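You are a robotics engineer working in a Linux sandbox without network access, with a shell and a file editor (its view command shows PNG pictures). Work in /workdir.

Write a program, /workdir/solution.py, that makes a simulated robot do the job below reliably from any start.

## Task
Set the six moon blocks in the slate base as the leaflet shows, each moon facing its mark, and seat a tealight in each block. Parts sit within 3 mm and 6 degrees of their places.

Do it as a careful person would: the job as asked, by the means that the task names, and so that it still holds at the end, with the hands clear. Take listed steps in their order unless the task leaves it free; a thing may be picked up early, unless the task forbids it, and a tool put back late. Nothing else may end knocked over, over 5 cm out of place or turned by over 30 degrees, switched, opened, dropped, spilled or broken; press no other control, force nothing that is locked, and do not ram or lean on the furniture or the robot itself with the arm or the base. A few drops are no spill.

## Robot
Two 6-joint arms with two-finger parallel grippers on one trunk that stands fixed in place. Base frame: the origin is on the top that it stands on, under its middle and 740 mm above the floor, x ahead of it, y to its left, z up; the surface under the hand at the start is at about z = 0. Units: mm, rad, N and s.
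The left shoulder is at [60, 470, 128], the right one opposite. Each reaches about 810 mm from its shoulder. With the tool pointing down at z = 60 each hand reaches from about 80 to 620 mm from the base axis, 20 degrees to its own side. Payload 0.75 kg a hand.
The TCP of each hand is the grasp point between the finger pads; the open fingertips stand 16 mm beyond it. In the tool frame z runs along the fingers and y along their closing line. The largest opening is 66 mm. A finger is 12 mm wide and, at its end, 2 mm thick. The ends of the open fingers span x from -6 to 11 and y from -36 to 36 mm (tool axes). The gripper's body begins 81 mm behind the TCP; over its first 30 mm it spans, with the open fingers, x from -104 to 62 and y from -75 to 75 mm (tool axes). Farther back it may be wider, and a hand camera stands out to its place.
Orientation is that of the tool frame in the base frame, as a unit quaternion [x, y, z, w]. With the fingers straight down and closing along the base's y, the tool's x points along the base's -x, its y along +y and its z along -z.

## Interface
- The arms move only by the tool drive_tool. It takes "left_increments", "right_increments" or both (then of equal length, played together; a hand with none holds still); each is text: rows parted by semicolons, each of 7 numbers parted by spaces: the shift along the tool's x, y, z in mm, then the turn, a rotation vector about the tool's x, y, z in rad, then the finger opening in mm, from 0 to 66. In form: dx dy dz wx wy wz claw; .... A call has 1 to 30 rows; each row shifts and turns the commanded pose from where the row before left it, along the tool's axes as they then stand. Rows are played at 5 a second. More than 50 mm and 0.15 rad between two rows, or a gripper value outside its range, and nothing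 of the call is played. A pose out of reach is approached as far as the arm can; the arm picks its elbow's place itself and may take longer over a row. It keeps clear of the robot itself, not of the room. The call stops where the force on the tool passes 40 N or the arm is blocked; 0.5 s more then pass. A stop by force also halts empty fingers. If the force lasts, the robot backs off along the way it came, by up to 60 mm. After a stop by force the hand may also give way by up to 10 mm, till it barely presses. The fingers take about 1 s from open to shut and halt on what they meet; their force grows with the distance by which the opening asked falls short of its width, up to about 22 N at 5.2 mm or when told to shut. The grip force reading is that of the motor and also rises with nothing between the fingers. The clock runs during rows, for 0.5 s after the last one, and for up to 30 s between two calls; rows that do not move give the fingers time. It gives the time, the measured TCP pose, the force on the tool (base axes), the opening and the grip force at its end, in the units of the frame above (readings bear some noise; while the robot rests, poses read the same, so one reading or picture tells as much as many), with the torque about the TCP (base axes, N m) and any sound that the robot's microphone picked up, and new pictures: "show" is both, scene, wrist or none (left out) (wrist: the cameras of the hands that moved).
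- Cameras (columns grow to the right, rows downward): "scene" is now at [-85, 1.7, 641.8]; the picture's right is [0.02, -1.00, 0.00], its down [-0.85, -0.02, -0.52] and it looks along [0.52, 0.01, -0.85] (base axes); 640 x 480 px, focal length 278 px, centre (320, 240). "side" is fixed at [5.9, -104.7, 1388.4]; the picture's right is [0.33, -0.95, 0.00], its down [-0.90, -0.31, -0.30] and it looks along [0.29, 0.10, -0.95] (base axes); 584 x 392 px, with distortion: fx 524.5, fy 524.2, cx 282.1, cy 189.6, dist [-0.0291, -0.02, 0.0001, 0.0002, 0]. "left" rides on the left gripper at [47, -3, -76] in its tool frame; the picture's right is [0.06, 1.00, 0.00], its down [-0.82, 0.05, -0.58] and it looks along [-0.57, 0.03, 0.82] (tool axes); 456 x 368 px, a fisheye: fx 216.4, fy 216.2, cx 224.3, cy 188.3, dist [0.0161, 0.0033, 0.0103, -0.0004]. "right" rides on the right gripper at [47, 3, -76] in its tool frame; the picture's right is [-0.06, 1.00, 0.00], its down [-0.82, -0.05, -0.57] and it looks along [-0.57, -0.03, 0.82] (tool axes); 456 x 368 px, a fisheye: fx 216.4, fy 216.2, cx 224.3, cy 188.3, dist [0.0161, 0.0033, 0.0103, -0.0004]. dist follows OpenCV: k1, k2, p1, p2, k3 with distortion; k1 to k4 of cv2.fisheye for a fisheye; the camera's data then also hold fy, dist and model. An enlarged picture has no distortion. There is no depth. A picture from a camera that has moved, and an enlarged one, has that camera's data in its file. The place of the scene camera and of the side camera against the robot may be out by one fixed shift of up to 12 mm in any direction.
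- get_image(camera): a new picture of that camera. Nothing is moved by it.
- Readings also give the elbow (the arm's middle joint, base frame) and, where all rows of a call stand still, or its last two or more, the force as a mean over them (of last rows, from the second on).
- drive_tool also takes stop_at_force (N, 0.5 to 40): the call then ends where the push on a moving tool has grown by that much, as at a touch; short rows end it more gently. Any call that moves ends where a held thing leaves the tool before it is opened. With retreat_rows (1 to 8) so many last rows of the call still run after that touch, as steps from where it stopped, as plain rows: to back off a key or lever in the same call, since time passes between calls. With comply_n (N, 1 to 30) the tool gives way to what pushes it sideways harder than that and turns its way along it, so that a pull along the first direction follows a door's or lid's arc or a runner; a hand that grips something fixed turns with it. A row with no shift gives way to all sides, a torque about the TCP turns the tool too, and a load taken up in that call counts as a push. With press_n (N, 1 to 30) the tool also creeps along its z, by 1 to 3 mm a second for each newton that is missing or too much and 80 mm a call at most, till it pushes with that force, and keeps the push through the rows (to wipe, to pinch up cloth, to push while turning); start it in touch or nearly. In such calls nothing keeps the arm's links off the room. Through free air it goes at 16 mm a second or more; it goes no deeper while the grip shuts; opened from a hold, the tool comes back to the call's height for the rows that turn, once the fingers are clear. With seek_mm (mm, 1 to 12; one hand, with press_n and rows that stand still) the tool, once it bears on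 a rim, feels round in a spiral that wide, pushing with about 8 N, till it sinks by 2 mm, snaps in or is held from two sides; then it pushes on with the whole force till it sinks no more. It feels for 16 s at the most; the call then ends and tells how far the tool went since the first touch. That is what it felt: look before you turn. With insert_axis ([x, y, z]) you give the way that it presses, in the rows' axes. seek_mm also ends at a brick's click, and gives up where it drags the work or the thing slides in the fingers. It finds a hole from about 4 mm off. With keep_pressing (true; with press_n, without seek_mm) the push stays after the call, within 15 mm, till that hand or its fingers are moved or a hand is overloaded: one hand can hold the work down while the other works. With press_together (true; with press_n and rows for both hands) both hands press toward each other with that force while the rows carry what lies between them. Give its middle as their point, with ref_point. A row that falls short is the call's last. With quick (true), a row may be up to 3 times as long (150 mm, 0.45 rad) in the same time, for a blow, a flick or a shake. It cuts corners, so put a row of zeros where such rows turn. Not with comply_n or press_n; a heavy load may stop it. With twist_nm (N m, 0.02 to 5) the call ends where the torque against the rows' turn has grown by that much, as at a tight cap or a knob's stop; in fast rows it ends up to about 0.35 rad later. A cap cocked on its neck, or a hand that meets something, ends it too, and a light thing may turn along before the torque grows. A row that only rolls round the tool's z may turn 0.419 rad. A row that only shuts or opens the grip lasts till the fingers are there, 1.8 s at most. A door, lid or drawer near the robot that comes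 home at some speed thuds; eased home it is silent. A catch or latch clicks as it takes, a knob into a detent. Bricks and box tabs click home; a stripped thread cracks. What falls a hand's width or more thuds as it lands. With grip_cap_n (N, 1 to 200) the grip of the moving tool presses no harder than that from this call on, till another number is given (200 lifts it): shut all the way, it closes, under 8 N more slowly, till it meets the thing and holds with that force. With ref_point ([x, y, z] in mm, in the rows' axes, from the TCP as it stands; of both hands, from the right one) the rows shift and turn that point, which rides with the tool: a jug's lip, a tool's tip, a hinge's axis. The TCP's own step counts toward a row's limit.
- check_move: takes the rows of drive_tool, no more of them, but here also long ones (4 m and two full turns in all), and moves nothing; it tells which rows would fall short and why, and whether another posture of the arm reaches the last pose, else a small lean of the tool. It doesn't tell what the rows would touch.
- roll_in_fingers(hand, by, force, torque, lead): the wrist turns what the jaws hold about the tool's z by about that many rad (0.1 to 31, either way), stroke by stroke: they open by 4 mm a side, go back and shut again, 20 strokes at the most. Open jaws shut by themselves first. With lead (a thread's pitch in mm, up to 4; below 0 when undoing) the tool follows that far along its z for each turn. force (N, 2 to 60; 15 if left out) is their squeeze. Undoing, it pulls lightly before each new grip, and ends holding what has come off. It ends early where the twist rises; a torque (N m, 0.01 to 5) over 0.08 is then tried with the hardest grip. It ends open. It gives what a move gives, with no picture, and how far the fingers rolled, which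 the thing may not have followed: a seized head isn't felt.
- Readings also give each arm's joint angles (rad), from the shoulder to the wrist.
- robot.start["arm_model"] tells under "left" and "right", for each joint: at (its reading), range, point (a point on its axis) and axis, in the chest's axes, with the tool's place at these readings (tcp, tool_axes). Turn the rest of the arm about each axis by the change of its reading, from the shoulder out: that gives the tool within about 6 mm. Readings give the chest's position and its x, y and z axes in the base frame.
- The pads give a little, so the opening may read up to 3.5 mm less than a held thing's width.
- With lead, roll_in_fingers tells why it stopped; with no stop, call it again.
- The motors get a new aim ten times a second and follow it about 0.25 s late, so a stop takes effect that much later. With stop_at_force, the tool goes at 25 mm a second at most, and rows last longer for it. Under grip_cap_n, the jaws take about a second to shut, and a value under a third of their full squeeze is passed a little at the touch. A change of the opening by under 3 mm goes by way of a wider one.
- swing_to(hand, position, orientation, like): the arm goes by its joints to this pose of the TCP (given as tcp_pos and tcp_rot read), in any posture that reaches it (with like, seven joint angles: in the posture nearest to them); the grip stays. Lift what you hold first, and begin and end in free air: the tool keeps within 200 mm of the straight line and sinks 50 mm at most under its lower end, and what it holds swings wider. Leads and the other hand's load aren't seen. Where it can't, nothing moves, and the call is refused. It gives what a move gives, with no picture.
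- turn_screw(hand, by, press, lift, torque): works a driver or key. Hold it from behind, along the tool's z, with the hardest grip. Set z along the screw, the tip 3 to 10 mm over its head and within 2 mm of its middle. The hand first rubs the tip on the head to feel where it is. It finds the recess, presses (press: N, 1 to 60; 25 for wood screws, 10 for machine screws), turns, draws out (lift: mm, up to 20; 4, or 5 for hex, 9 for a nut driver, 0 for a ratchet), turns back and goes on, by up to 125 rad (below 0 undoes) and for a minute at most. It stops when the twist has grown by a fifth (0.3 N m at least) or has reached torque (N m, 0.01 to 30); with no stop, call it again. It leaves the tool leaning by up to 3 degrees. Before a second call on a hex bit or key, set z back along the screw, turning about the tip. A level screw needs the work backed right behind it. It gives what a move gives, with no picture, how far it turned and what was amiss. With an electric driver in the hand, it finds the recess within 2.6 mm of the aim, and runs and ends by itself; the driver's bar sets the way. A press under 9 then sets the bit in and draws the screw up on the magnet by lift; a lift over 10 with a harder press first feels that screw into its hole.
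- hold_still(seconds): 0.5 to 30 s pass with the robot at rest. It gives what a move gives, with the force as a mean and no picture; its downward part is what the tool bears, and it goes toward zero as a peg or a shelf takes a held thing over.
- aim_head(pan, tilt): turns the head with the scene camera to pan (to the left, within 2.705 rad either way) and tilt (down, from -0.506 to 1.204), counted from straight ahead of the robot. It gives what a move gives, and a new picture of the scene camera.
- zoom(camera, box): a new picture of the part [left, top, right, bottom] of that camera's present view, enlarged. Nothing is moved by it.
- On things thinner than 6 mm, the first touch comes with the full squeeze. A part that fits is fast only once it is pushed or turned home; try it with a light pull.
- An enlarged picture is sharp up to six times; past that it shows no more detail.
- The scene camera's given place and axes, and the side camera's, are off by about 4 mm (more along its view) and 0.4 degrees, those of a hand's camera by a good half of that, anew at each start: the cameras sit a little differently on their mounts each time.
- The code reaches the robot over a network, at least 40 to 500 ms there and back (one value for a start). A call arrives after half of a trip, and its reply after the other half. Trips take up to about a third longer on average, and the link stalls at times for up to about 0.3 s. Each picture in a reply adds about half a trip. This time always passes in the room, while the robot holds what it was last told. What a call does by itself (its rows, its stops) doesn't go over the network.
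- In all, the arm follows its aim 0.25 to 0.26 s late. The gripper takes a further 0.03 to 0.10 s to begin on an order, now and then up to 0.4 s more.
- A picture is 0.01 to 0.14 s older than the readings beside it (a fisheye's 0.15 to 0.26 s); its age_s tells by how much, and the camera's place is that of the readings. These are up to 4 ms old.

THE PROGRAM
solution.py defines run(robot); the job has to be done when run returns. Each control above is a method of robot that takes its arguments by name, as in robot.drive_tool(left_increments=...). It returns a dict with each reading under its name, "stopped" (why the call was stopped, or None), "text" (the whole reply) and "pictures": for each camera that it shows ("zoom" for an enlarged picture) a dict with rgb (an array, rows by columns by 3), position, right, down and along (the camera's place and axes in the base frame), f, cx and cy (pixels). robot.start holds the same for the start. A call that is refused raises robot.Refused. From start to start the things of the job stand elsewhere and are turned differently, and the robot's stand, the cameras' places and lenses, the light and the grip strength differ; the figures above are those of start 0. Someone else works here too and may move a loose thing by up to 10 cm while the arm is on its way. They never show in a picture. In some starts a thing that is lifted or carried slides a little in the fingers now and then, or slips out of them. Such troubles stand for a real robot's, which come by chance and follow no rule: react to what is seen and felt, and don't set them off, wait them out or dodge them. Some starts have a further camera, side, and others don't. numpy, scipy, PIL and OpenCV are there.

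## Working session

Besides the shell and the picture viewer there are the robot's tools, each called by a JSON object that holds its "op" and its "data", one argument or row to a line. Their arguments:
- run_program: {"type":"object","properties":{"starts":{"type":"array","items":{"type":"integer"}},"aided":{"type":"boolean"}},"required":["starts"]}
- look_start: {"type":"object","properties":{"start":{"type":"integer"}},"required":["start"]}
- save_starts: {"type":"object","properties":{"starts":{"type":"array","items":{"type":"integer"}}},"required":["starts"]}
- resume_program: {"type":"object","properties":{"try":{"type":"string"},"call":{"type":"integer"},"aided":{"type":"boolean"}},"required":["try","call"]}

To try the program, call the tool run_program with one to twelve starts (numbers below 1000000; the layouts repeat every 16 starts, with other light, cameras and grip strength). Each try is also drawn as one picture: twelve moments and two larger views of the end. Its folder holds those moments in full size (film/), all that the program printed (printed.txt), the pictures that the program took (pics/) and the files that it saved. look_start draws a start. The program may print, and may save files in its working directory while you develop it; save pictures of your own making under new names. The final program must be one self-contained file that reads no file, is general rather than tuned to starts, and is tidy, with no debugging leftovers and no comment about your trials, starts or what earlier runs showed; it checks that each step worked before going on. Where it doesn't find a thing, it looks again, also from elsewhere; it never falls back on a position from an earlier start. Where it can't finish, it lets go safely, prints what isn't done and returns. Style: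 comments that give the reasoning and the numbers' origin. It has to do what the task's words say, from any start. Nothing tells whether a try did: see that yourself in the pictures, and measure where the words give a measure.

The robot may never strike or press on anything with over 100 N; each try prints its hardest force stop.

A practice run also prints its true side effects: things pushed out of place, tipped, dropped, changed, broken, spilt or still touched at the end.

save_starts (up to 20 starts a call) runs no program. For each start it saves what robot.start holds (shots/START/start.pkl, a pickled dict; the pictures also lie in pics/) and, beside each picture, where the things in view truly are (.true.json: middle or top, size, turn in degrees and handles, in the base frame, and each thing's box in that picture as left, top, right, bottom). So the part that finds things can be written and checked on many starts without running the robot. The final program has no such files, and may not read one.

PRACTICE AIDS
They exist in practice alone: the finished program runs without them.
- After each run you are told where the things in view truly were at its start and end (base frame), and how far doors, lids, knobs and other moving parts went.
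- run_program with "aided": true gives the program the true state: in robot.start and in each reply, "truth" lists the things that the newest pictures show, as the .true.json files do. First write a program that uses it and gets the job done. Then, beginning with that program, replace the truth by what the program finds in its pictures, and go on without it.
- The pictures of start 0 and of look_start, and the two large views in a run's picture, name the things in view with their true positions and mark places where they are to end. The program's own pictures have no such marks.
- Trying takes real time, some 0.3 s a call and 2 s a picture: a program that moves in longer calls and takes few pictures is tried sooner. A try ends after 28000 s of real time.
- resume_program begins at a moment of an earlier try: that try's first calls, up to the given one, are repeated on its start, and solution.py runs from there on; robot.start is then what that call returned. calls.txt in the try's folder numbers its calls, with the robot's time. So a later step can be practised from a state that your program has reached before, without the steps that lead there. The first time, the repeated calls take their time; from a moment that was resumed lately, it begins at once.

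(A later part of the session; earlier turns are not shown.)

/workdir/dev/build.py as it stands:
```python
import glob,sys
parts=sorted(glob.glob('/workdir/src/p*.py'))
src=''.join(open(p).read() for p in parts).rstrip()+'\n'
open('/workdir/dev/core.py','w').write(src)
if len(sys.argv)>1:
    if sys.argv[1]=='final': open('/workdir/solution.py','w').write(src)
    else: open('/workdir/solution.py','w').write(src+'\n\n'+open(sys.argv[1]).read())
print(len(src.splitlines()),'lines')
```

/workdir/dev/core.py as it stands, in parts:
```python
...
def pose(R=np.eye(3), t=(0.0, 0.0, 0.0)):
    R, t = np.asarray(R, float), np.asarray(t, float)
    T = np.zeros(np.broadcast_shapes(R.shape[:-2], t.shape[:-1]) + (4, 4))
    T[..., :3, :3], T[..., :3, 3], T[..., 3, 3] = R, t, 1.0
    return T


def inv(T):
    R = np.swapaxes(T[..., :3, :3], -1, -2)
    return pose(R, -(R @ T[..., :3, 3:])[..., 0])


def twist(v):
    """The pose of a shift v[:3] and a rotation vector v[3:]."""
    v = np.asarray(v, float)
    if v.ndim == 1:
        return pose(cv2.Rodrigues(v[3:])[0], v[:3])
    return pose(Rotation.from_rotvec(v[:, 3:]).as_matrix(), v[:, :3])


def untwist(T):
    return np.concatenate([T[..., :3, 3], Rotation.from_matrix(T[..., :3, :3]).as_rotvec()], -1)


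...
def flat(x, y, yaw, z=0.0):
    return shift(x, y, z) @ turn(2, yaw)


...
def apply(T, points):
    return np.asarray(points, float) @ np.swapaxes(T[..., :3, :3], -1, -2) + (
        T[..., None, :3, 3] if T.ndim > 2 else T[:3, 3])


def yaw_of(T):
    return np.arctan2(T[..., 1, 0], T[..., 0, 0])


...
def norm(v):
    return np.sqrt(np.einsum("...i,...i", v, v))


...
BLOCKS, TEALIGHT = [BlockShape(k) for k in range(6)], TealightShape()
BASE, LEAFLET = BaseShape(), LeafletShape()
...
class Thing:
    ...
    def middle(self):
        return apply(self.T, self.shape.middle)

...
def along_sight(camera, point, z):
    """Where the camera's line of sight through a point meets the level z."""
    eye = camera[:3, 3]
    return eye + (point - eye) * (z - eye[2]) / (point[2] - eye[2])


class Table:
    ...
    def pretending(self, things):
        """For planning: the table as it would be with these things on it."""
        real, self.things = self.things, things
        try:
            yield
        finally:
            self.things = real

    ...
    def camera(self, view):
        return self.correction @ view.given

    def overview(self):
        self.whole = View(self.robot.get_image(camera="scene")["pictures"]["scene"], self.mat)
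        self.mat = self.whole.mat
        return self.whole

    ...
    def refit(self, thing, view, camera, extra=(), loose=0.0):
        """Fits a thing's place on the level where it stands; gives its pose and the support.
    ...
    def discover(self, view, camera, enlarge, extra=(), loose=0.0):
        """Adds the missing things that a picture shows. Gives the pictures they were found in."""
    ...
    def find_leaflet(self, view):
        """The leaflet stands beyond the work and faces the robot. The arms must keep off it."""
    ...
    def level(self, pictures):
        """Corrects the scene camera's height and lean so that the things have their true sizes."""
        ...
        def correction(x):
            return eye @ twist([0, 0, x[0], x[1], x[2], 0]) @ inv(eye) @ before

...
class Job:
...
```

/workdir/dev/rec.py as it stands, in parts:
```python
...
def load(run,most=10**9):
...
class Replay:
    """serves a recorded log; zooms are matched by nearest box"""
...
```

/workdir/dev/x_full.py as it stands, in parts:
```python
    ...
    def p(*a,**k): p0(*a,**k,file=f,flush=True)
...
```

```bash
cd /workdir; export OMP_NUM_THREADS=1; cat > /tmp/seek.py <<'EOF'
import sys,glob,os; sys.path.insert(0,'/workdir/dev')
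from rec import *
seen=0
for r in sorted(os.listdir('/workdir/runs')):
    if r[:3] not in ('014','015','016'): continue
    try: L=load(r)
    except Exception as e: print(r,e); continue
    for i,(n,a,o) in enumerate(L):
        if n=='drive_tool' and 'press_n' in a:
            print(r,i,{k:v for k,v in a.items() if 'incr' not in k and k!='insert_axis'},'stopped',o['stopped'], 'clock',o['clock'])
            print('    ',[l for l in o['text'].split('\n') if ':' not in l[:28]][:4])
EOF
python3 /tmp/seek.py 2>&1 | cut -c1-700
```

```text
014_start2 98 {'press_n': 6, 'seek_mm': 3} stopped stopped in row 2 (right hand): it sank and bears again, or is held from two sides; the commanded pose is now the measured one clock 211.3
     ["right joints allow a turn about the tool's z of: [0.524, -5.585]", 'the right tool went since the first touch: [0.5, 1.6, -5.7]', 'stopped in row 2 (right hand): it sank and bears again, or is held from two sides; the commanded pose is now the measured one']
014_start2 153 {'press_n': 6, 'seek_mm': 3} stopped stopped in row 2 (left hand): it sank and bears again, or is held from two sides; the commanded pose is now the measured one clock 317.9
     ["left joints allow a turn about the tool's z of: [5.061, -1.047]", 'the left tool went since the first touch: [-1.3, 1.9, -6.9]', 'stopped in row 2 (left hand): it sank and bears again, or is held from two sides; the commanded pose is now the measured one']
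014_start2 248 {'press_n': 6, 'seek_mm': 3} stopped stopped in row 2 (left hand): it sank and bears again, or is held from two sides; the commanded pose is now the measured one clock 498.0
     ["left joints allow a turn about the tool's z of: [5.061, -1.047]", 'the left tool went since the first touch: [0.2, 0.4, -6.6]', 'stopped in row 2 (left hand): it sank and bears again, or is held from two sides; the commanded pose is now the measured one']
015_start13 88 {'press_n': 6, 'seek_mm': 3} stopped stopped in row 2 (right hand): it sank and bears again, or is held from two sides; the commanded pose is now the measured one clock 322.3
     ["right joints allow a turn about the tool's z of: [4.014, -1.92]", 'the right tool went since the first touch: [-0.5, 0.1, -5.7]', 'stopped in row 2 (right hand): it sank and bears again, or is held from two sides; the commanded pose is now the measured one']
016_start12 172 {'press_n': 6, 'seek_mm': 3} stopped None clock 437.9
     ["right joints allow a turn about the tool's z of: [0.524, -5.411]", 'the right tool went since the first touch: [-1.6, 1.0, -0.4]']
016_start14 49 {'press_n': 6, 'seek_mm': 3} stopped stopped in row 2 (right hand): it sank and bears again, or is held from two sides; the commanded pose is now the measured one clock 93.8
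     ["right joints allow a turn about the tool's z of: [0.524, -5.411]", 'the right tool went since the first touch: [-0.6, -0.4, -6.5]', 'stopped in row 2 (right hand): it sank and bears again, or is held from two sides; the commanded pose is now the measured one']
016_start14 99 {'press_n': 6, 'seek_mm': 3} stopped stopped in row 2 (left hand): it sank and bears again, or is held from two sides; the commanded pose is now the measured one clock 207.1
     ["left joints allow a turn about the tool's z of: [5.585, -0.349]", 'the left tool went since the first touch: [-2.3, 0.7, -6.1]', 'stopped in row 2 (left hand): it sank and bears again, or is held from two sides; the commanded pose is now the measured one']
016_start14 107 {'press_n': 6, 'seek_mm': 3} stopped None clock 235.5
     ["left joints allow a turn about the tool's z of: [5.411, -0.524]", 'the left tool went since the first touch: [0.2, 0.9, -1.2]']
016_start14 119 {'press_n': 6, 'seek_mm': 3} stopped None clock 271.9
     ["left joints allow a turn about the tool's z of: [5.585, -0.524]", 'the left tool went since the first touch: [0.0, 2.6, -0.1]']
016_start14 131 {'press_n': 6, 'seek_mm': 3} stopped None clock 309.0
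     ["left joints allow a turn about the tool's z of: [5.585, -0.524]", 'the left tool went since the first touch: [0.5, 2.5, -0.5]']
016_start14 167 {'press_n': 6, 'seek_mm': 3} stopped None clock 406.5
     ["left joints allow a turn about the tool's z of: [5.411, -0.524]", 'the left tool went since the first touch: [-1.3, 0.9, -0.7]']
016_start14 177 {'press_n': 6, 'seek_mm': 3} stopped None clock 438.5
     ["left joints allow a turn about the tool's z of: [5.411, -0.698]", 'the left tool went since the first touch: [-0.7, 2.3, -0.1]']
016_start14 189 {'press_n': 6, 'seek_mm': 3} stopped None clock 474.0
     ["left joints allow a turn about the tool's z of: [5.411, -0.698]", 'the left tool went since the first touch: [-0.8, 1.7, -0.8]']
016_start14 201 {'press_n': 6, 'seek_mm': 3} stopped None clock 509.7
     ["left joints allow a turn about the tool's z of: [5.411, -0.524]", 'the left tool went since the first touch: [-1.3, 0.7, -0.8]']
016_start15 45 {'press_n': 6, 'seek_mm': 3} stopped None clock 99.5
     ["left joints allow a turn about the tool's z of: [5.411, -0.698]", 'the left tool went since the first touch: [0.2, 2.4, 0.3]']
016_start15 61 {'press_n': 6, 'seek_mm': 3} stopped None clock 142.2
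     ["left joints allow a turn about the tool's z of: [5.411, -0.698]", 'the left tool went since the first touch: [1.7, 1.6, -0.2]']
016_start15 71 {'press_n': 6, 'seek_mm': 3} stopped None clock 173.6
     ["left joints allow a turn about the tool's z of: [5.411, -0.698]", 'the left tool went since the first touch: [0.6, 1.0, -0.3]']
016_start15 83 {'press_n': 6, 'seek_mm': 3} stopped None clock 208.0
     ["left joints allow a turn about the tool's z of: [5.411, -0.698]", 'the left tool went since the first touch: [0.5, 0.9, -0.1]']
016_start15 110 {'press_n': 6, 'seek_mm': 3} stopped None clock 274.1
     ["left joints allow a turn about the tool's z of: [0.524, -5.411]", 'the left tool went since the first touch: [1.2, 0.4, 0.4]']
016_start15 122 {'press_n': 6, 'seek_mm': 3} stopped None clock 308.8
     ["left joints allow a turn about the tool's z of: [0.524, -5.411]", 'the left tool went since the first touch: [0.1, 1.8, 0.5]']
016_start15 132 {'press_n': 6, 'seek_mm': 3} stopped None clock 339.9
     ["left joints allow a turn about the tool's z of: [0.698, -5.411]", 'the left tool went since the first touch: [-0.6, 3.1, 0.9]']
016_start15 142 {'press_n': 6, 'seek_mm': 3} stopped None clock 371.3
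     ["left joints allow a turn about the tool's z of: [0.698, -5.411]", 'the left tool went since the first touch: [0.0, 1.0, 0.2]']
016_start15 174 {'press_n': 6, 'seek_mm': 3} stopped None clock 457.0
     ["left joints allow a turn about the tool's z of: [2.269, -3.84]", 'the left tool went since the first touch: [0.0, 0.2, -0.2]']
016_start15 190 {'press_n': 6, 'seek_mm': 3} stopped None clock 499.9
     ["left joints allow a turn about the tool's z of: [2.269, -3.665]", 'the left tool went since the first touch: [-0.2, 0.8, -0.1]']
016_start15 202 {'press_n': 6, 'seek_mm': 3} stopped None clock 536.2
     ["left joints allow a turn about the tool's z of: [2.269, -3.84]", 'the left tool went since the first touch: [0.7, 1.8, 0.1]']
016_start15 212 {'press_n': 6, 'seek_mm': 3} stopped None clock 569.5
     ["left joints allow a turn about the tool's z of: [2.269, -3.84]", 'the left tool went since the first touch: [-0.2, 0.3, -0.1]']
016_start15 239 {'press_n': 6, 'seek_mm': 3} stopped None clock 631.9
     ["left joints allow a turn about the tool's z of: [5.236, -0.873]", 'the left tool went since the first touch: [-1.2, 2.2, -0.1]']
016_start15 247 {'press_n': 6, 'seek_mm': 3} stopped None clock 659.4
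     ["left joints allow a turn about the tool's z of: [5.061, -0.873]", 'the left tool went since the first touch: [0.8, 1.1, -0.3]']
016_start15 257 {'press_n': 6, 'seek_mm': 3} stopped None clock 690.5
     ["left joints allow a turn about the tool's z of: [5.061, -0.873]", 'the left tool went since the first touch: [-0.8, 1.2, -0.1]']
016_start15 267 {'press_n': 6, 'seek_mm': 3} stopped None clock 720.5
     ["left joints allow a turn about the tool's z of: [5.061, -1.047]", 'the left tool went since the first touch: [4.9, 8.0, 0.0]']
016_start15 297 {'press_n': 6, 'seek_mm': 3} stopped None clock 788.4
     ["left joints allow a turn about the tool's z of: [0.873, -5.061]", 'the left tool went since the first touch: [-1.5, 2.0, -0.1]']
016_start15 309 {'press_n': 6, 'seek_mm': 3} stopped None clock 822.3
     ["left joints allow a turn about the tool's z of: [0.873, -5.061]", 'the left tool went since the first touch: [0.4, -0.5, -0.3]']
016_start15 319 {'press_n': 6, 'seek_mm': 3} stopped None clock 853.0
     ["left joints allow a turn about the tool's z of: [0.873, -5.061]", 'the left tool went since the first touch: [-0.3, 2.0, -0.1]']
016_start15 331 {'press_n': 6, 'seek_mm': 3} stopped None clock 888.1
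     ["left joints allow a turn about the tool's z of: [0.873, -5.061]", 'the left tool went since the first touch: [-0.4, 3.0, 0.6]']
016_start15 357 {'press_n': 6, 'seek_mm': 3} stopped None clock 951.5
     ["left joints allow a turn about the tool's z of: [2.269, -3.665]", 'the left tool went since the first touch: [-1.0, -0.2, 0.3]']
016_start15 367 {'press_n': 6, 'seek_mm': 3} stopped None clock 982.4
     ["left joints allow a turn about the tool's z of: [2.269, -3.665]", 'the left tool went since the first touch: [-1.8, 1.1, 0.3]']
016_start15 377 {'press_n': 6, 'seek_mm': 3} stopped None clock 1013.1
     ["left joints allow a turn about the tool's z of: [2.269, -3.665]", 'the left tool went since the first touch: [-0.3, 1.5, 0.2]']
016_start15 393 {'press_n': 6, 'seek_mm': 3} stopped None clock 1055.5
     ["left joints allow a turn about the tool's z of: [2.269, -3.665]", 'the left tool went since the first touch: [2.6, 1.6, 0.1]']
016_start15 420 {'press_n': 6, 'seek_mm': 3} stopped None clock 1120.4
     ["left joints allow a turn about the tool's z of: [1.92, -4.014]", 'the left tool went since the first touch: [2.1, -2.1, 0.0]']
016_start15 430 {'press_n': 6, 'seek_mm': 3} stopped None clock 1153.3
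     ["left joints allow a turn about the tool's z of: [1.92, -4.014]", 'the left tool went since the first touch: [1.0, -2.7, 0.2]']
016_start15 440 {'press_n': 6, 'seek_mm': 3} stopped None clock 1184.7
     ["left joints allow a turn about the tool's z of: [1.92, -4.014]", 'the left tool went since the first touch: [1.4, 2.8, 0.1]']
016_start15 452 {'press_n': 6, 'seek_mm': 3} stopped None clock 1218.3
     ["left joints allow a turn about the tool's z of: [1.745, -4.189]", 'the left tool went since the first touch: [-1.9, 2.5, -0.3]']
016_start4 157 {'press_n': 6, 'seek_mm': 3} stopped stopped in row 2 (left hand): it sank and bears again, or is held from two sides; the commanded pose is now the measured one clock 418.0
     ["left joints allow a turn about the tool's z of: [2.618, -3.316]", 'the left tool went since the first touch: [-1.6, 1.5, -7.0]', 'stopped in row 2 (left hand): it sank and bears again, or is held from two sides; the commanded pose is now the measured one']
016_start5 169 {'press_n': 6, 'seek_mm': 3} stopped stopped in row 2 (right hand): it sank and bears again, or is held from two sides; the commanded pose is now the measured one clock 347.0
     ["right joints allow a turn about the tool's z of: [3.84, -2.094]", 'the right tool went since the first touch: [0.1, 0.2, -6.6]', 'stopped in row 2 (right hand): it sank and bears again, or is held from two sides; the commanded pose is now the measured one']
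016_start9 221 {'press_n': 6, 'seek_mm': 3} stopped None clock 482.7
     ["left joints allow a turn about the tool's z of: [5.76, -0.175]", 'the left tool went since the first touch: [3.5, 1.6, 0.6]']
```

```bash
cd /workdir; export OMP_NUM_THREADS=1; cat > /tmp/seek2.py <<'EOF'
import sys,glob,os; sys.path.insert(0,'/workdir/dev')
from rec import *
import core; from core import *
np.set_printoptions(precision=1,suppress=True,linewidth=200)
# integrate commanded pose (ignoring what press calls add) and compare with the measured pose
for r,lo,hi in (('016_start12',165,184),('016_start9',214,230),('016_start15',38,66)):
    L=load(r,hi); print(r)
    def meas(o,h): return pose(Rotation.from_quat(o[h+'_tcp_rot']).as_matrix(),o[h+'_tcp_pos'])
    cmd={h:meas(L[0][2],h) for h in('left','right')}
    for i,(n,a,o) in enumerate(L):
        if n!='drive_tool': continue
        h='left' if 'left_increments' in a else 'right'
        for row in a[h+'_increments'].split(';'):
            cmd[h]=cmd[h]@twist([float(v) for v in row.split()[:6]])
        if i>=lo: print(i,h,'SEEK' if 'press_n' in a else '    ','meas',meas(o,h)[:3,3],'cmd-meas',(cmd[h]-meas(o,h))[:3,3],np.degrees(untwist(cmd[h]@inv(meas(o,h)))[3:]),'F',o[h+'_contact_force'])
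        if o['stopped']: cmd[h]=meas(o,h)
EOF
python3 /tmp/seek2.py 2>&1 | cut -c1-700
```

```text
016_start12
166 right      meas [378.3 -61.2  85.1] cmd-meas [-0.4 -0.7 -6.5] [-0.5  0.5  0.4] F [0.9, 0.4, 2.1]
168 right      meas [379.4 -58.8  75.5] cmd-meas [ -1.6  -1.5 -12.9] [-0.6  0.6 -0.2] F [-0.9, -3.1, 13.9]
170 right      meas [379.3 -58.9  75.1] cmd-meas [ -0.4  -0.7 -10.1] [-0.8  0.5  0.3] F [1.5, 0.3, 12.7]
172 right SEEK meas [377.6 -58.   68.2] cmd-meas [ 1.3 -1.6 -3.2] [-0.1  1.2  0.9] F [-3.8, -15.1, 7.5]
174 right      meas [378.  -57.9  68.3] cmd-meas [ 0.9 -1.7 -3.3] [-0.1  1.2  0.9] F [-0.4, 0.5, 0.4]
175 right      meas [363.7 -45.5  99.1] cmd-meas [ 19.  -12.8  19.8] [ 0.9 -0.9 -0. ] F [0.8, 1.5, -4.6]
176 right      meas [ 260.  -464.6  296.5] cmd-meas [ 18.3 -12.1   9.8] [-1.1  0.2 -0.2] F [5.0, -0.7, 3.0]
180 left      meas [461.8 134.8 117.4] cmd-meas [ 3.6  3.6 -2.4] [0.9 0.1 0.7] F [0.5, -1.0, 2.7]
182 left      meas [471.7 147.7  99.9] cmd-meas [ 3.6  4.2 -2.9] [ 0.7 -0.1  0.5] F [-2.1, 1.9, 1.9]
016_start9
215 left      meas [345.5 -17.7  86.6] cmd-meas [ 1.6  1.4 -2.4] [0.3 0.1 0.3] F [1.7, -4.5, 1.7]
217 left      meas [347.5 -18.   80. ] cmd-meas [ 1.2  1.6 -7.5] [0.7 0.3 0.2] F [-0.2, -1.7, 2.8]
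219 left      meas [347.7 -18.   79.3] cmd-meas [ 1.3  1.4 -5.7] [0.5 0.1 0.1] F [1.3, -1.4, 1.3]
221 left SEEK meas [352.3 -16.5  75.2] cmd-meas [-3.3 -0.1 -1.6] [ 1.8 -0.5  3.2] F [-7.9, -1.9, 9.6]
223 left      meas [239.3 -39.9  35.6] cmd-meas [-33.7 -20.2   5.3] [0.5 0.3 0.4] F [-0.3, -1.7, 3.4]
225 left      meas [208.5 -53.8  27.1] cmd-meas [-36.8 -20.3   4.5] [0.7 0.7 0.1] F [0.9, -0.4, 2.7]
226 left      meas [208.2 -55.   22.3] cmd-meas [-37.1 -18.8  -0.2] [1.2 0.7 0.1] F [0.0, 0.3, 7.8]
227 left      meas [208.8 -56.7  22.6] cmd-meas [-37.7 -17.1  -0.5] [1.8 0.9 0.1] F [0.8, -4.7, 0.7]
228 left      meas [207.9 -57.   63.9] cmd-meas [-34.  -24.9  24.5] [-1.4 -0.2  0.2] F [-0.8, 0.4, -3.2]
229 left      meas [267.5 473.  310.3] cmd-meas [-34.7 -22.8  18.1] [ 1.3 -0.8  0.2] F [0.9, -1.1, -3.2]
016_start15
39 left      meas [364.9 127.9  64.2] cmd-meas [-0.3  2.4 -4.3] [0.4 0.4 0.1] F [-0.3, 0.2, 2.0]
41 left      meas [366.3 129.6  53.3] cmd-meas [-1.4  2.6 -9.6] [ 0.7  0.5 -0. ] F [-3.0, 2.2, 14.3]
43 left      meas [366.4 129.5  53.2] cmd-meas [-0.6  2.7 -8.1] [ 0.6  0.3 -0. ] F [0.5, -1.2, 13.2]
45 left SEEK meas [366.6 131.9  53.4] cmd-meas [-0.8  0.3 -8.3] [1.9 0.7 0.1] F [-6.7, -3.0, 0.9]
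47 left      meas [381.3 148.7  61.3] cmd-meas [-16.2 -16.  -10.9] [ 0.6  1.3 -1.6] F [1.2, -2.5, 12.8]
49 left      meas [367.6 133.7  59.4] cmd-meas [-17.5 -16.8  -7. ] [ 0.6  1.3 -1.6] F [1.7, -0.7, 2.3]
51 left      meas [368.1 133.2  64.3] cmd-meas [-18.6 -16.5  -7.9] [ 0.4  1.3 -1.8] F [0.6, -1.1, 2.2]
53 left      meas [365.2 133.6  62.7] cmd-meas [-17.9 -17.2  -7.3] [ 0.4  1.2 -1.8] F [1.3, -0.7, 2.1]
55 left      meas [367.7 133.3  63.3] cmd-meas [-17.8 -16.8  -7.4] [ 0.4  1.3 -1.7] F [-0.2, -1.2, 2.6]
57 left      meas [367.8 134.   53.3] cmd-meas [-18.4 -16.1 -12.9] [ 0.7  1.6 -1.4] F [2.3, -1.1, 15.8]
59 left      meas [368.1 133.9  53.1] cmd-meas [-18.2 -16.1 -11.1] [ 0.8  1.2 -1.8] F [2.3, -3.0, 13.1]
61 left SEEK meas [369.9 135.   52.8] cmd-meas [-20.  -17.2 -10.8] [ 1.6  1.  -2.1] F [-12.4, -1.5, 5.9]
63 left      meas [377.2 139.3  61.4] cmd-meas [-45.9 -40.   -8.2] [ 0.4  2.  -6.2] F [0.3, -0.4, 2.2]
65 left      meas [367.5 133.1  61.4] cmd-meas [-45.5 -38.3  -6.5] [ 0.6  1.9 -6.2] F [1.6, -0.2, 2.9]
```

```bash
cd /workdir; for r in 014_start2 015_start13 016_start14 016_start4 016_start5 016_start12 016_start9; do echo == $r; awk '/^plan/{p=$0} /line_up/{l=$0} /entered off/{ if ($3>2.5 && !shown[p]++) {print p; print l; print $0; n=2} else if (n>0) {print $0; n--} }' runs/$r/notes.txt | cut -c1-150 | head -16; done
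```

```text
== 014_start2
plan wide crescent block direct 0.0 best 0.0 right final tilt 0
     line_up off 0.87 [ 1.22 -1.36 16.29] [-0.17  0.23 -0.43] sag [2.0, -3.0, -0.0, 2.0, -4.0, -2.0] F [0.5, 0.5, 2.3]
     entered off 5.14 [0.72 1.36 5.14] [ 4.35 -0.67  0.09] sag [2.0, -3.0, -0.0, 2.0, -4.0, -2.0] F [-3.3, -5.1, 12.9]
     entered off 4.59 [0.88 0.9  4.59] [ 4.47 -0.71  0.06] sag [2.0, -3.0, -0.0, 2.0, -4.0, -2.0] F [-1.6, -3.0, 11.6]
     entered off 0.04 [ 0.52 -0.36  0.04] [-0.33  0.61  0.  ] sag [2.0, -3.0, -0.0, 2.0, -4.0, -2.0] F [3.2, 4.5, 3.6]
plan gibbous moon block direct 2.5 best 2.5 left final tilt 23
     line_up off 0.37 [-0.92 -0.35 16.32] [ 0.17 -0.08 -0.14] sag [3.0, -6.0, -7.0, 1.0, -3.0, -1.0] F [-2.0, 1.5, 2.0]
     entered off 6.64 [ 0.58 -0.94  6.64] [-0.18  0.04 -0.02] sag [3.0, -6.0, -7.0, 1.0, -3.0, -1.0] F [2.1, -0.4, 12.2]
     entered off 6.68 [ 0.45 -1.11  6.68] [-0.34  0.37  0.15] sag [3.0, -6.0, -7.0, 1.0, -3.0, -1.0] F [3.7, -1.9, 10.5]
     entered off -0.09 [-0.65  0.77 -0.09] [-0.22  0.11  0.06] sag [3.0, -6.0, -7.0, 1.0, -3.0, -1.0] F [-3.1, 3.2, -0.4]
plan nearly full moon block direct 2.3 best 2.3 right final tilt 30
     line_up off 1.31 [-0.27 -1.62 13.74] [-0.04  0.41 -0.11] sag [-6.0, -14.0, 0.0, 2.0, -2.0, -8.0] F [2.0, 2.8, 1.1]
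     entered off 3.92 [0.07 1.21 3.92] [ 0.37  0.12 -0.27] sag [-6.0, -14.0, 0.0, 2.0, -2.0, -8.0] F [-0.3, -0.1, 1.4]
     entered off 1.67 [-0.62  0.99  1.67] [ 0.25  0.36 -0.24] sag [-6.0, -14.0, 0.0, 2.0, -2.0, -8.0] F [-4.6, -4.9, -0.4]
     entered off -0.07 [-0.07  0.12 -0.07] [-0.15 -0.15 -0.1 ] sag [1.0, 3.0, -12.0, 2.0, 7.0, -1.0] F [-2.9, 3.6, 2.7]
plan full moon block direct 0.3 best 0.3 left final tilt 8
== 015_start13
plan half moon block [ 513. -286.]  3.0 right final tilt 36
     line_up off 0.88 [ 1.7  -1.25 15.4 ] [ 0.31  0.47 -0.6 ] sag [1.0, -9.0, -1.0, 6.0, -3.0, -5.0] F [-1.5, -1.0, 2.1]
     entered off 6.66 [0.49 1.48 6.66] [ 0.92  0.87 -0.37] sag [1.0, -9.0, -1.0, 6.0, -3.0, -5.0] F [2.7, -1.0, 9.1]
     entered off 6.39 [0.74 1.35 6.39] [ 1.06  0.75 -0.08] sag [1.0, -9.0, -1.0, 6.0, -3.0, -5.0] F [-5.6, -7.0, 5.7]
     entered off 0.65 [0.36 1.14 0.65] [0.61 0.25 0.27] sag [1.0, -9.0, -1.0, 6.0, -3.0, -5.0] F [5.3, 4.7, 1.0]
plan tealight [204. -89.]  0.1 right final tilt 8
     line_up off 1.11 [-0.45 -1.5  14.27] [-0.06  0.12 -0.52] sag [0.0, 7.0, -14.0, -6.0, 9.0, -4.0] F [2.0, 1.5, 3.4]
     entered off 3.36 [0.62 0.73 3.36] [ 0.43 -0.31 -0.56] sag [0.0, 7.0, -14.0, -6.0, 9.0, -4.0] F [1.4, 0.7, 7.0]
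     entered off 0.48 [0.48 0.49 0.48] [ 0.69 -0.39 -0.38] sag [0.0, 7.0, -14.0, -6.0, 9.0, -4.0] F [-2.4, -1.8, 7.8]
== 016_start14
plan thin crescent block [ 226. -454.]  1.5 right final tilt 23
     line_up off 0.92 [ 1.96 -0.12 16.1 ] [ 0.22 -0.24 -0.26] sag [-0.0, -6.0, -4.0, 13.0, 0.0, -5.0] F [1.2, 0.9, 2.0]
     entered off 6.70 [0.66 1.13 6.7 ] [ 0.36 -0.07  0.12] sag [-0.0, -6.0, -4.0, 13.0, 0.0, -5.0] F [-3.8, -8.0, 11.3]
     entered off 6.72 [0.63 1.16 6.72] [0.39 0.06 0.11] sag [-0.0, -6.0, -4.0, 13.0, 0.0, -5.0] F [-0.3, -0.9, 9.7]
     entered off 0.21 [-0.09  0.53  0.21] [-0.01  0.23  0.08] sag [-0.0, -6.0, -4.0, 13.0, 0.0, -5.0] F [-4.9, -8.4, -1.4]
plan half moon block [397. 272.]  0.6 left final tilt 16
     line_up off 0.67 [-1.69 -0.21 16.21] [-0.3  -0.07 -0.13] sag [3.0, -7.0, 2.0, -4.0, -5.0, -4.0] F [-0.6, 0.3, 2.2]
     entered off 13.79 [-0.25 -1.51 13.79] [ 2.15 -0.05 -0.03] sag [3.0, -7.0, 2.0, -4.0, -5.0, -4.0] F [-2.3, 6.3, 17.9]
     entered off 13.77 [ 0.59 -0.98 13.77] [ 2.72 -0.07  0.01] sag [3.0, -7.0, 2.0, -4.0, -5.0, -4.0] F [-2.8, 7.4, 11.2]
     entered off 7.86 [-0.4   0.25  7.86] [ 3.19 -1.15  0.42] sag [3.0, -7.0, 2.0, -4.0, -5.0, -4.0] F [1.4, -1.9, 0.5]
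plan half moon block [435.  56.]  1.6 left final tilt 30
     line_up off 1.05 [ 0.01 -1.09 16.74] [ 0.22  0.91 -0.1 ] sag [-53.0, -25.0, 2.0, -26.0, -17.0, 2.0] F [0.4, -0.5, 1.4]
     entered off 5.96 [ 0.59 -0.89  5.96] [0.36 0.39 0.17] sag [-53.0, -25.0, 2.0, -26.0, -17.0, 2.0] F [-3.1, 4.6, 9.7]
     entered off 5.93 [ 0.67 -1.12  5.93] [ 0.15  0.26 -0.03] sag [-53.0, -25.0, 2.0, -26.0, -17.0, 2.0] F [-1.0, 2.7, 9.6]
     entered off 6.07 [ 0.05 -0.51  6.07] [-0.18 -0.27  1.63] sag [-53.0, -25.0, 2.0, -26.0, -17.0, 2.0] F [1.2, -6.6, 7.2]
== 016_start4
plan full moon block [106.  89.]  1.0 left final tilt 23
     line_up off 1.29 [-2.38 -1.29 16.87] [-0.38  0.14 -0.19] sag [1.0, -12.0, -5.0, -15.0, 0.0, 4.0] F [-0.7, 0.9, 1.0]
     entered off 6.55 [ 0.7  -1.53  6.55] [-0.03  0.22 -0.08] sag [1.0, -12.0, -5.0, -15.0, 0.0, 4.0] F [1.0, 1.3, 12.1]
     entered off 6.45 [ 0.79 -1.38  6.45] [ 0.08  0.04 -0.22] sag [1.0, -12.0, -5.0, -15.0, 0.0, 4.0] F [-1.0, 5.2, 9.5]
     entered off -0.03 [-0.68 -0.29 -0.03] [-0.22 -0.14 -0.07] sag [1.0, -12.0, -5.0, -15.0, 0.0, 4.0] F [1.5, -3.4, 0.9]
== 016_start5
plan half moon block [ 215. -357.]  1.8 right final tilt 30
     line_up off 0.92 [ 1.12  0.17 15.9 ] [ 0.21  0.02 -0.09] sag [-0.0, -5.0, -5.0, 0.0, 5.0, 2.0] F [2.1, 1.2, 3.5]
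     entered off 2.53 [-0.89 -0.6   2.53] [ 0.24  0.13 -0.09] sag [-0.0, -5.0, -5.0, 0.0, 5.0, 2.0] F [0.8, 1.5, 3.4]
     entered off 0.11 [-0.87 -0.6   0.11] [ 0.08  0.09 -0.05] sag [-0.0, -5.0, -5.0, 0.0, 5.0, 2.0] F [0.8, 1.0, 4.8]
     entered off 0.22 [0.53 0.74 0.22] [ 0.21 -0.3  -0.07] sag [-0.0, -2.0, -2.0, -4.0, -4.0, -1.0] F [-1.3, 1.0, 4.7]
plan nearly full moon block [ 476. -308.]  0.1 right final tilt 8
     line_up off 0.67 [ 0.16 -1.31 16.26] [ 0.18 -0.17 -0.3 ] sag [4.0, -4.0, -4.0, -2.0, -3.0, 3.0] F [1.2, 0.5, 2.7]
     entered off 6.74 [1.08 1.48 6.74] [ 0.36 -0.22 -0.01] sag [4.0, -4.0, -4.0, -2.0, -3.0, 3.0] F [1.2, -1.1, 14.5]
     entered off 6.52 [0.88 1.29 6.52] [ 0.34 -0.23  0.09] sag [4.0, -4.0, -4.0, -2.0, -3.0, 3.0] F [0.3, -1.2, 10.5]
     entered off -0.01 [ 0.59  1.25 -0.01] [0.17 0.06 0.12] sag [4.0, -4.0, -4.0, -2.0, -3.0, 3.0] F [2.6, 2.7, 3.1]
== 016_start12
plan nearly full moon block [ 446. -238.]  0.1 right final tilt 8
     line_up off 1.15 [-0.07 -1.69 16.03] [-0.04 -0.3  -0.32] sag [-3.0, 1.0, -5.0, -1.0, 1.0, -7.0] F [0.9, 0.4, 2.1]
     entered off 6.65 [0.91 0.79 6.65] [-0.05 -0.28  0.4 ] sag [-3.0, 1.0, -5.0, -1.0, 1.0, -7.0] F [-0.9, -3.1, 13.9]
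     entered off 6.49 [0.72 0.42 6.49] [-0.3  -0.26  0.3 ] sag [-3.0, 1.0, -5.0, -1.0, 1.0, -7.0] F [1.5, 0.3, 12.7]
     entered off 0.32 [-0.86  0.12  0.32] [-1.   -0.65 -0.09] sag [-3.0, 1.0, -5.0, -1.0, 1.0, -7.0] F [-3.8, -15.1, 7.5]
== 016_start9
plan tealight [225. 157.]  0.8 left final tilt 16
     line_up off 0.78 [-1.71  0.2  11.63] [ 0.16  0.23 -0.01] sag [0.0, -5.0, -10.0, 4.0, 6.0, -4.0] F [1.7, -4.5, 1.7]
     entered off 5.15 [ 0.27 -0.17  5.15] [-0.23  0.03  0.08] sag [0.0, -5.0, -10.0, 4.0, 6.0, -4.0] F [-0.2, -1.7, 2.8]
     entered off 4.39 [ 0.53 -0.42  4.39] [-0.28 -0.01  0.04] sag [0.0, -5.0, -10.0, 4.0, 6.0, -4.0] F [1.3, -1.4, 1.3]
```

```bash
cd /workdir; export OMP_NUM_THREADS=1; python3 dev/build.py; ls runs | tr '\n' ' '; cat > /tmp/lv.py <<'EOF'
import sys,pickle; sys.path.insert(0,'/workdir/dev')
import core; from core import *
from rec import *
np.set_printoptions(precision=1,suppress=True,linewidth=200)
core.note=lambda *a:None
for run in sys.argv[1:]:
    log=load(run,45); rb=Replay(log,loose=True); job=Job(rb); tb=job.table
    rb.aim_head(); view=tb.overview(); tb.find_leaflet(view)
    pics=tb.discover(view,tb.camera(view),True,loose=10.)
    things=list(tb.things); Ts=[t.T.copy() for t in things]
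    truth=[t for t in rb.start['truth'] if 'block' in t['name']]
    for mode in('base','all'):
        tb.correction=np.eye(4)
        for t,T in zip(things,Ts): t.T=T.copy()
        tb.level([p for p in pics if p[1].shape is BASE or mode=='all'])
        out=[]
        for v,t in pics:
            if t.shape not in BLOCKS: continue
            tr=min(truth,key=lambda x:norm(np.array(x['centre'][:2])-t.middle[:2]))
            shape=[s for s in BLOCKS if tr['name'].startswith(s.name[:-6])][0]
            cam=tb.camera(v); T0=Ts[things.index(t)]
            top=apply(tb.correction@T0,[0,0,t.shape.height]); p=along_sight(cam,top,shape.height)
            r=Thing(shape,flat(p[0],p[1],yaw_of(t.T)))
            with tb.pretending([x for x in things if x is not t]):
                r.T,s=tb.refit(r,v,cam,loose=10.); r.T,s=tb.refit(r,v,cam,loose=10.)
            out.append('%s%.1f/%.2f'%('!' if shape is not t.shape else '',r.T[2,3],s or 0))
        print(run,mode,(untwist(tb.correction)[3:5]*1000),out,flush=True)
EOF
(python3 /tmp/lv.py 014_start2 014_start3 014_start4 014_start5 014_start6 014_start7 014_start8 014_start9 013_start1 > /tmp/a.txt 2>&1 &) ; python3 /tmp/lv.py 015_start10 015_start11 015_start13 016_start0 016_start12 016_start14 016_start15 016_start2 016_start4 016_start5 016_start9; sleep 3; cat /tmp/a.txt
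```

```text
1664 lines
002_start0 003_start0 004_start0 005_start0 006_start0 007_start0 008_start0 009_start0 010_start0 010_start1 011_start0 012_start1 012_start2 013_start1 014_start2 014_start3 014_start4 014_start5 014_start6 014_start7 014_start8 014_start9 015_start10 015_start11 015_start13 016_start0 016_start12 016_start14 016_start15 016_start2 016_start4 016_start5 016_start9 015_start10 base [ 1.2 -0.7] ['-1.7/1.00', '-1.0/1.00', '-1.2/0.96', '-2.3/1.00', '-1.7/0.98', '-1.9/1.00']
015_start10 all [0.6 3.6] ['-1.5/1.00', '-0.2/1.00', '-0.5/0.96', '-2.4/1.00', '-0.9/0.97', '-1.6/1.00']
015_start11 base [-9.6  2.3] ['-2.7/1.00', '-1.4/0.99', '-1.5/0.98', '-1.8/1.00', '-1.6/1.00', '-3.1/1.00']
015_start11 all [-11.    6.8] ['-1.6/1.00', '-0.6/0.99', '-0.8/0.97', '-2.4/1.00', '-1.3/1.00', '-2.0/1.00']
015_start13 base [-1.6  2.1] ['-2.1/1.00', '-2.4/1.00', '-2.0/1.00', '-0.9/1.00', '-3.4/1.00', '-2.3/1.00']
015_start13 all [-0.7  8.6] ['-0.7/1.00', '-0.0/1.00', '-1.7/1.00', '1.5/1.00', '-2.0/1.00', '-2.5/1.00']
016_start0 base [ 1.4 -3.4] ['-3.3/1.00', '-3.0/1.00', '-1.1/0.97', '-2.4/1.00', '-3.4/0.99', '-2.6/0.99']
016_start0 all [1.6 0.8] ['-3.0/1.00', '-1.8/1.00', '0.6/0.97', '-1.6/1.00', '-3.1/1.00', '-2.6/0.99']
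016_start12 base [-2.1 -4.9] ['-2.0/1.00', '-0.7/1.00', '-2.0/0.99', '-3.1/1.00', '-2.6/1.00', '-2.7/1.00']
016_start12 all [-2.4  0.7] ['-1.0/1.00', '0.6/1.00', '-0.3/0.99', '-2.8/1.00', '-2.3/1.00', '-2.8/1.00']
016_start14 base [ 3.1 -5.9] ['-1.9/0.96', '!-2.1/0.95', '-2.1/1.00', '-3.5/1.00', '!-1.6/1.00', '-1.7/1.00']
016_start14 all [ 1.9 -1.3] ['-1.1/0.95', '!-0.7/0.95', '-2.0/1.00', '-2.5/1.00', '!-2.2/1.00', '-2.1/1.00']
016_start15 base [-1.7 -4.9] ['-1.5/1.00', '-1.7/0.98', '!-2.7/0.93', '-2.2/1.00', '!-3.4/1.00', '-2.7/1.00']
016_start15 all [-2.1 -0.7] ['-0.1/1.00', '-0.2/0.98', '!-1.0/0.93', '-2.4/1.00', '!-2.9/1.00', '-2.5/1.00']
016_start2 base [ 1.6 -5.9] ['-3.5/1.00', '-2.1/1.00', '-1.9/1.00', '-2.4/1.00', '-1.6/1.00', '-0.8/1.00']
016_start2 all [3.3 0. ] ['-1.4/1.00', '-0.6/1.00', '-1.5/1.00', '-2.0/1.00', '-0.6/1.00', '-1.3/1.00']
016_start4 base [0.8 2.1] ['-2.0/1.00', '-2.3/0.96', '-2.0/0.93', '-1.1/1.00', '-3.7/1.00', '-2.5/1.00']
016_start4 all [-0.3  8.8] ['-1.0/1.00', '-0.8/0.96', '-0.1/0.93', '-1.4/1.00', '-4.2/1.00', '-2.4/1.00']
016_start5 base [2.2 2.7] ['-2.4/1.00', '-1.9/1.00', '-2.3/0.95', '-2.2/1.00', '-2.7/1.00', '-3.2/1.00']
016_start5 all [0.9 7.8] ['-0.1/1.00', '-0.0/1.00', '-0.0/0.95', '-1.4/1.00', '-2.9/1.00', '-2.7/1.00']
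016_start9 base [3.3 1.2] ['-0.9/1.00', '-2.5/1.00', '-2.2/1.00', '-2.3/0.99', '-2.6/1.00', '-1.8/1.00']
016_start9 all [3.9 6. ] ['1.1/1.00', '-1.6/1.00', '-1.8/1.00', '-0.8/0.98', '-2.6/1.00', '-0.6/1.00']
014_start2 base [ 1.5 -6.1] ['-3.6/0.98', '-2.1/1.00', '-2.4/1.00', '-1.9/1.00', '-1.6/1.00', '-0.8/1.00']
014_start2 all [3.2 0.1] ['-1.5/0.98', '-0.6/1.00', '-2.0/1.00', '-1.4/1.00', '-0.5/1.00', '-1.3/1.00']
014_start3 base [-5.3 -6.5] ['-2.6/1.00', '-0.8/1.00', '-1.6/1.00', '-2.9/1.00', '-3.1/1.00', '-2.3/1.00']
014_start3 all [-5.9 -0.7] ['-1.0/1.00', '1.6/1.00', '-0.5/1.00', '-3.0/1.00', '-3.5/1.00', '-2.1/1.00']
014_start4 base [0.8 1.9] ['-2.0/1.00', '-2.3/0.96', '-2.1/0.92', '-1.0/1.00', '-3.6/1.00', '-2.5/1.00']
014_start4 all [-0.1  8.8] ['-0.9/1.00', '-0.8/0.97', '-0.2/0.92', '-1.3/1.00', '-4.0/1.00', '-2.5/1.00']
014_start5 base [2.1 2.4] ['-2.5/1.00', '-1.8/1.00', '-2.4/0.95', '-2.2/1.00', '-2.6/1.00', '-3.2/1.00']
014_start5 all [0.8 7.7] ['-0.2/1.00', '0.0/0.99', '0.0/0.97', '-1.2/1.00', '-2.8/1.00', '-2.7/1.00']
014_start6 base [-2.9 -7.3] ['-1.7/0.98', '-1.8/1.00', '-1.5/1.00', '-2.7/1.00', '-1.6/1.00', '-2.3/1.00']
014_start6 all [-2.6 -1.9] ['-0.3/0.98', '-1.2/1.00', '-0.2/1.00', '-2.1/1.00', '-2.2/1.00', '-2.1/1.00']
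014_start7 base [-2.1 -2.4] ['-1.8/1.00', '-1.5/1.00', '-2.9/0.96', '-3.1/1.00', '-2.3/1.00', '-4.3/1.00']
014_start7 all [-2.2  3.7] ['-0.2/1.00', '0.8/1.00', '0.0/0.96', '-1.6/1.00', '-2.4/1.00', '-3.7/1.00']
014_start8 base [ 3.2 -1.3] ['-2.1/0.99', '-1.8/1.00', '-1.4/1.00', '-2.5/1.00', '-1.9/1.00', '-3.7/1.00']
014_start8 all [3.2 4. ] ['-0.6/0.99', '-0.3/1.00', '0.2/0.99', '-0.9/1.00', '-1.9/1.00', '-3.8/1.00']
Traceback (most recent call last):
  File "/tmp/lv.py", line 8, in <module>
    rb.aim_head(); view=tb.overview(); tb.find_leaflet(view)
    ~~~~~~~~~~~^^
  File "/workdir/dev/rec.py", line 54, in g
    while s.log[s.i][0] != n: s.i += 1
          ~~~~~^^^^^
IndexError: list index out of range
```

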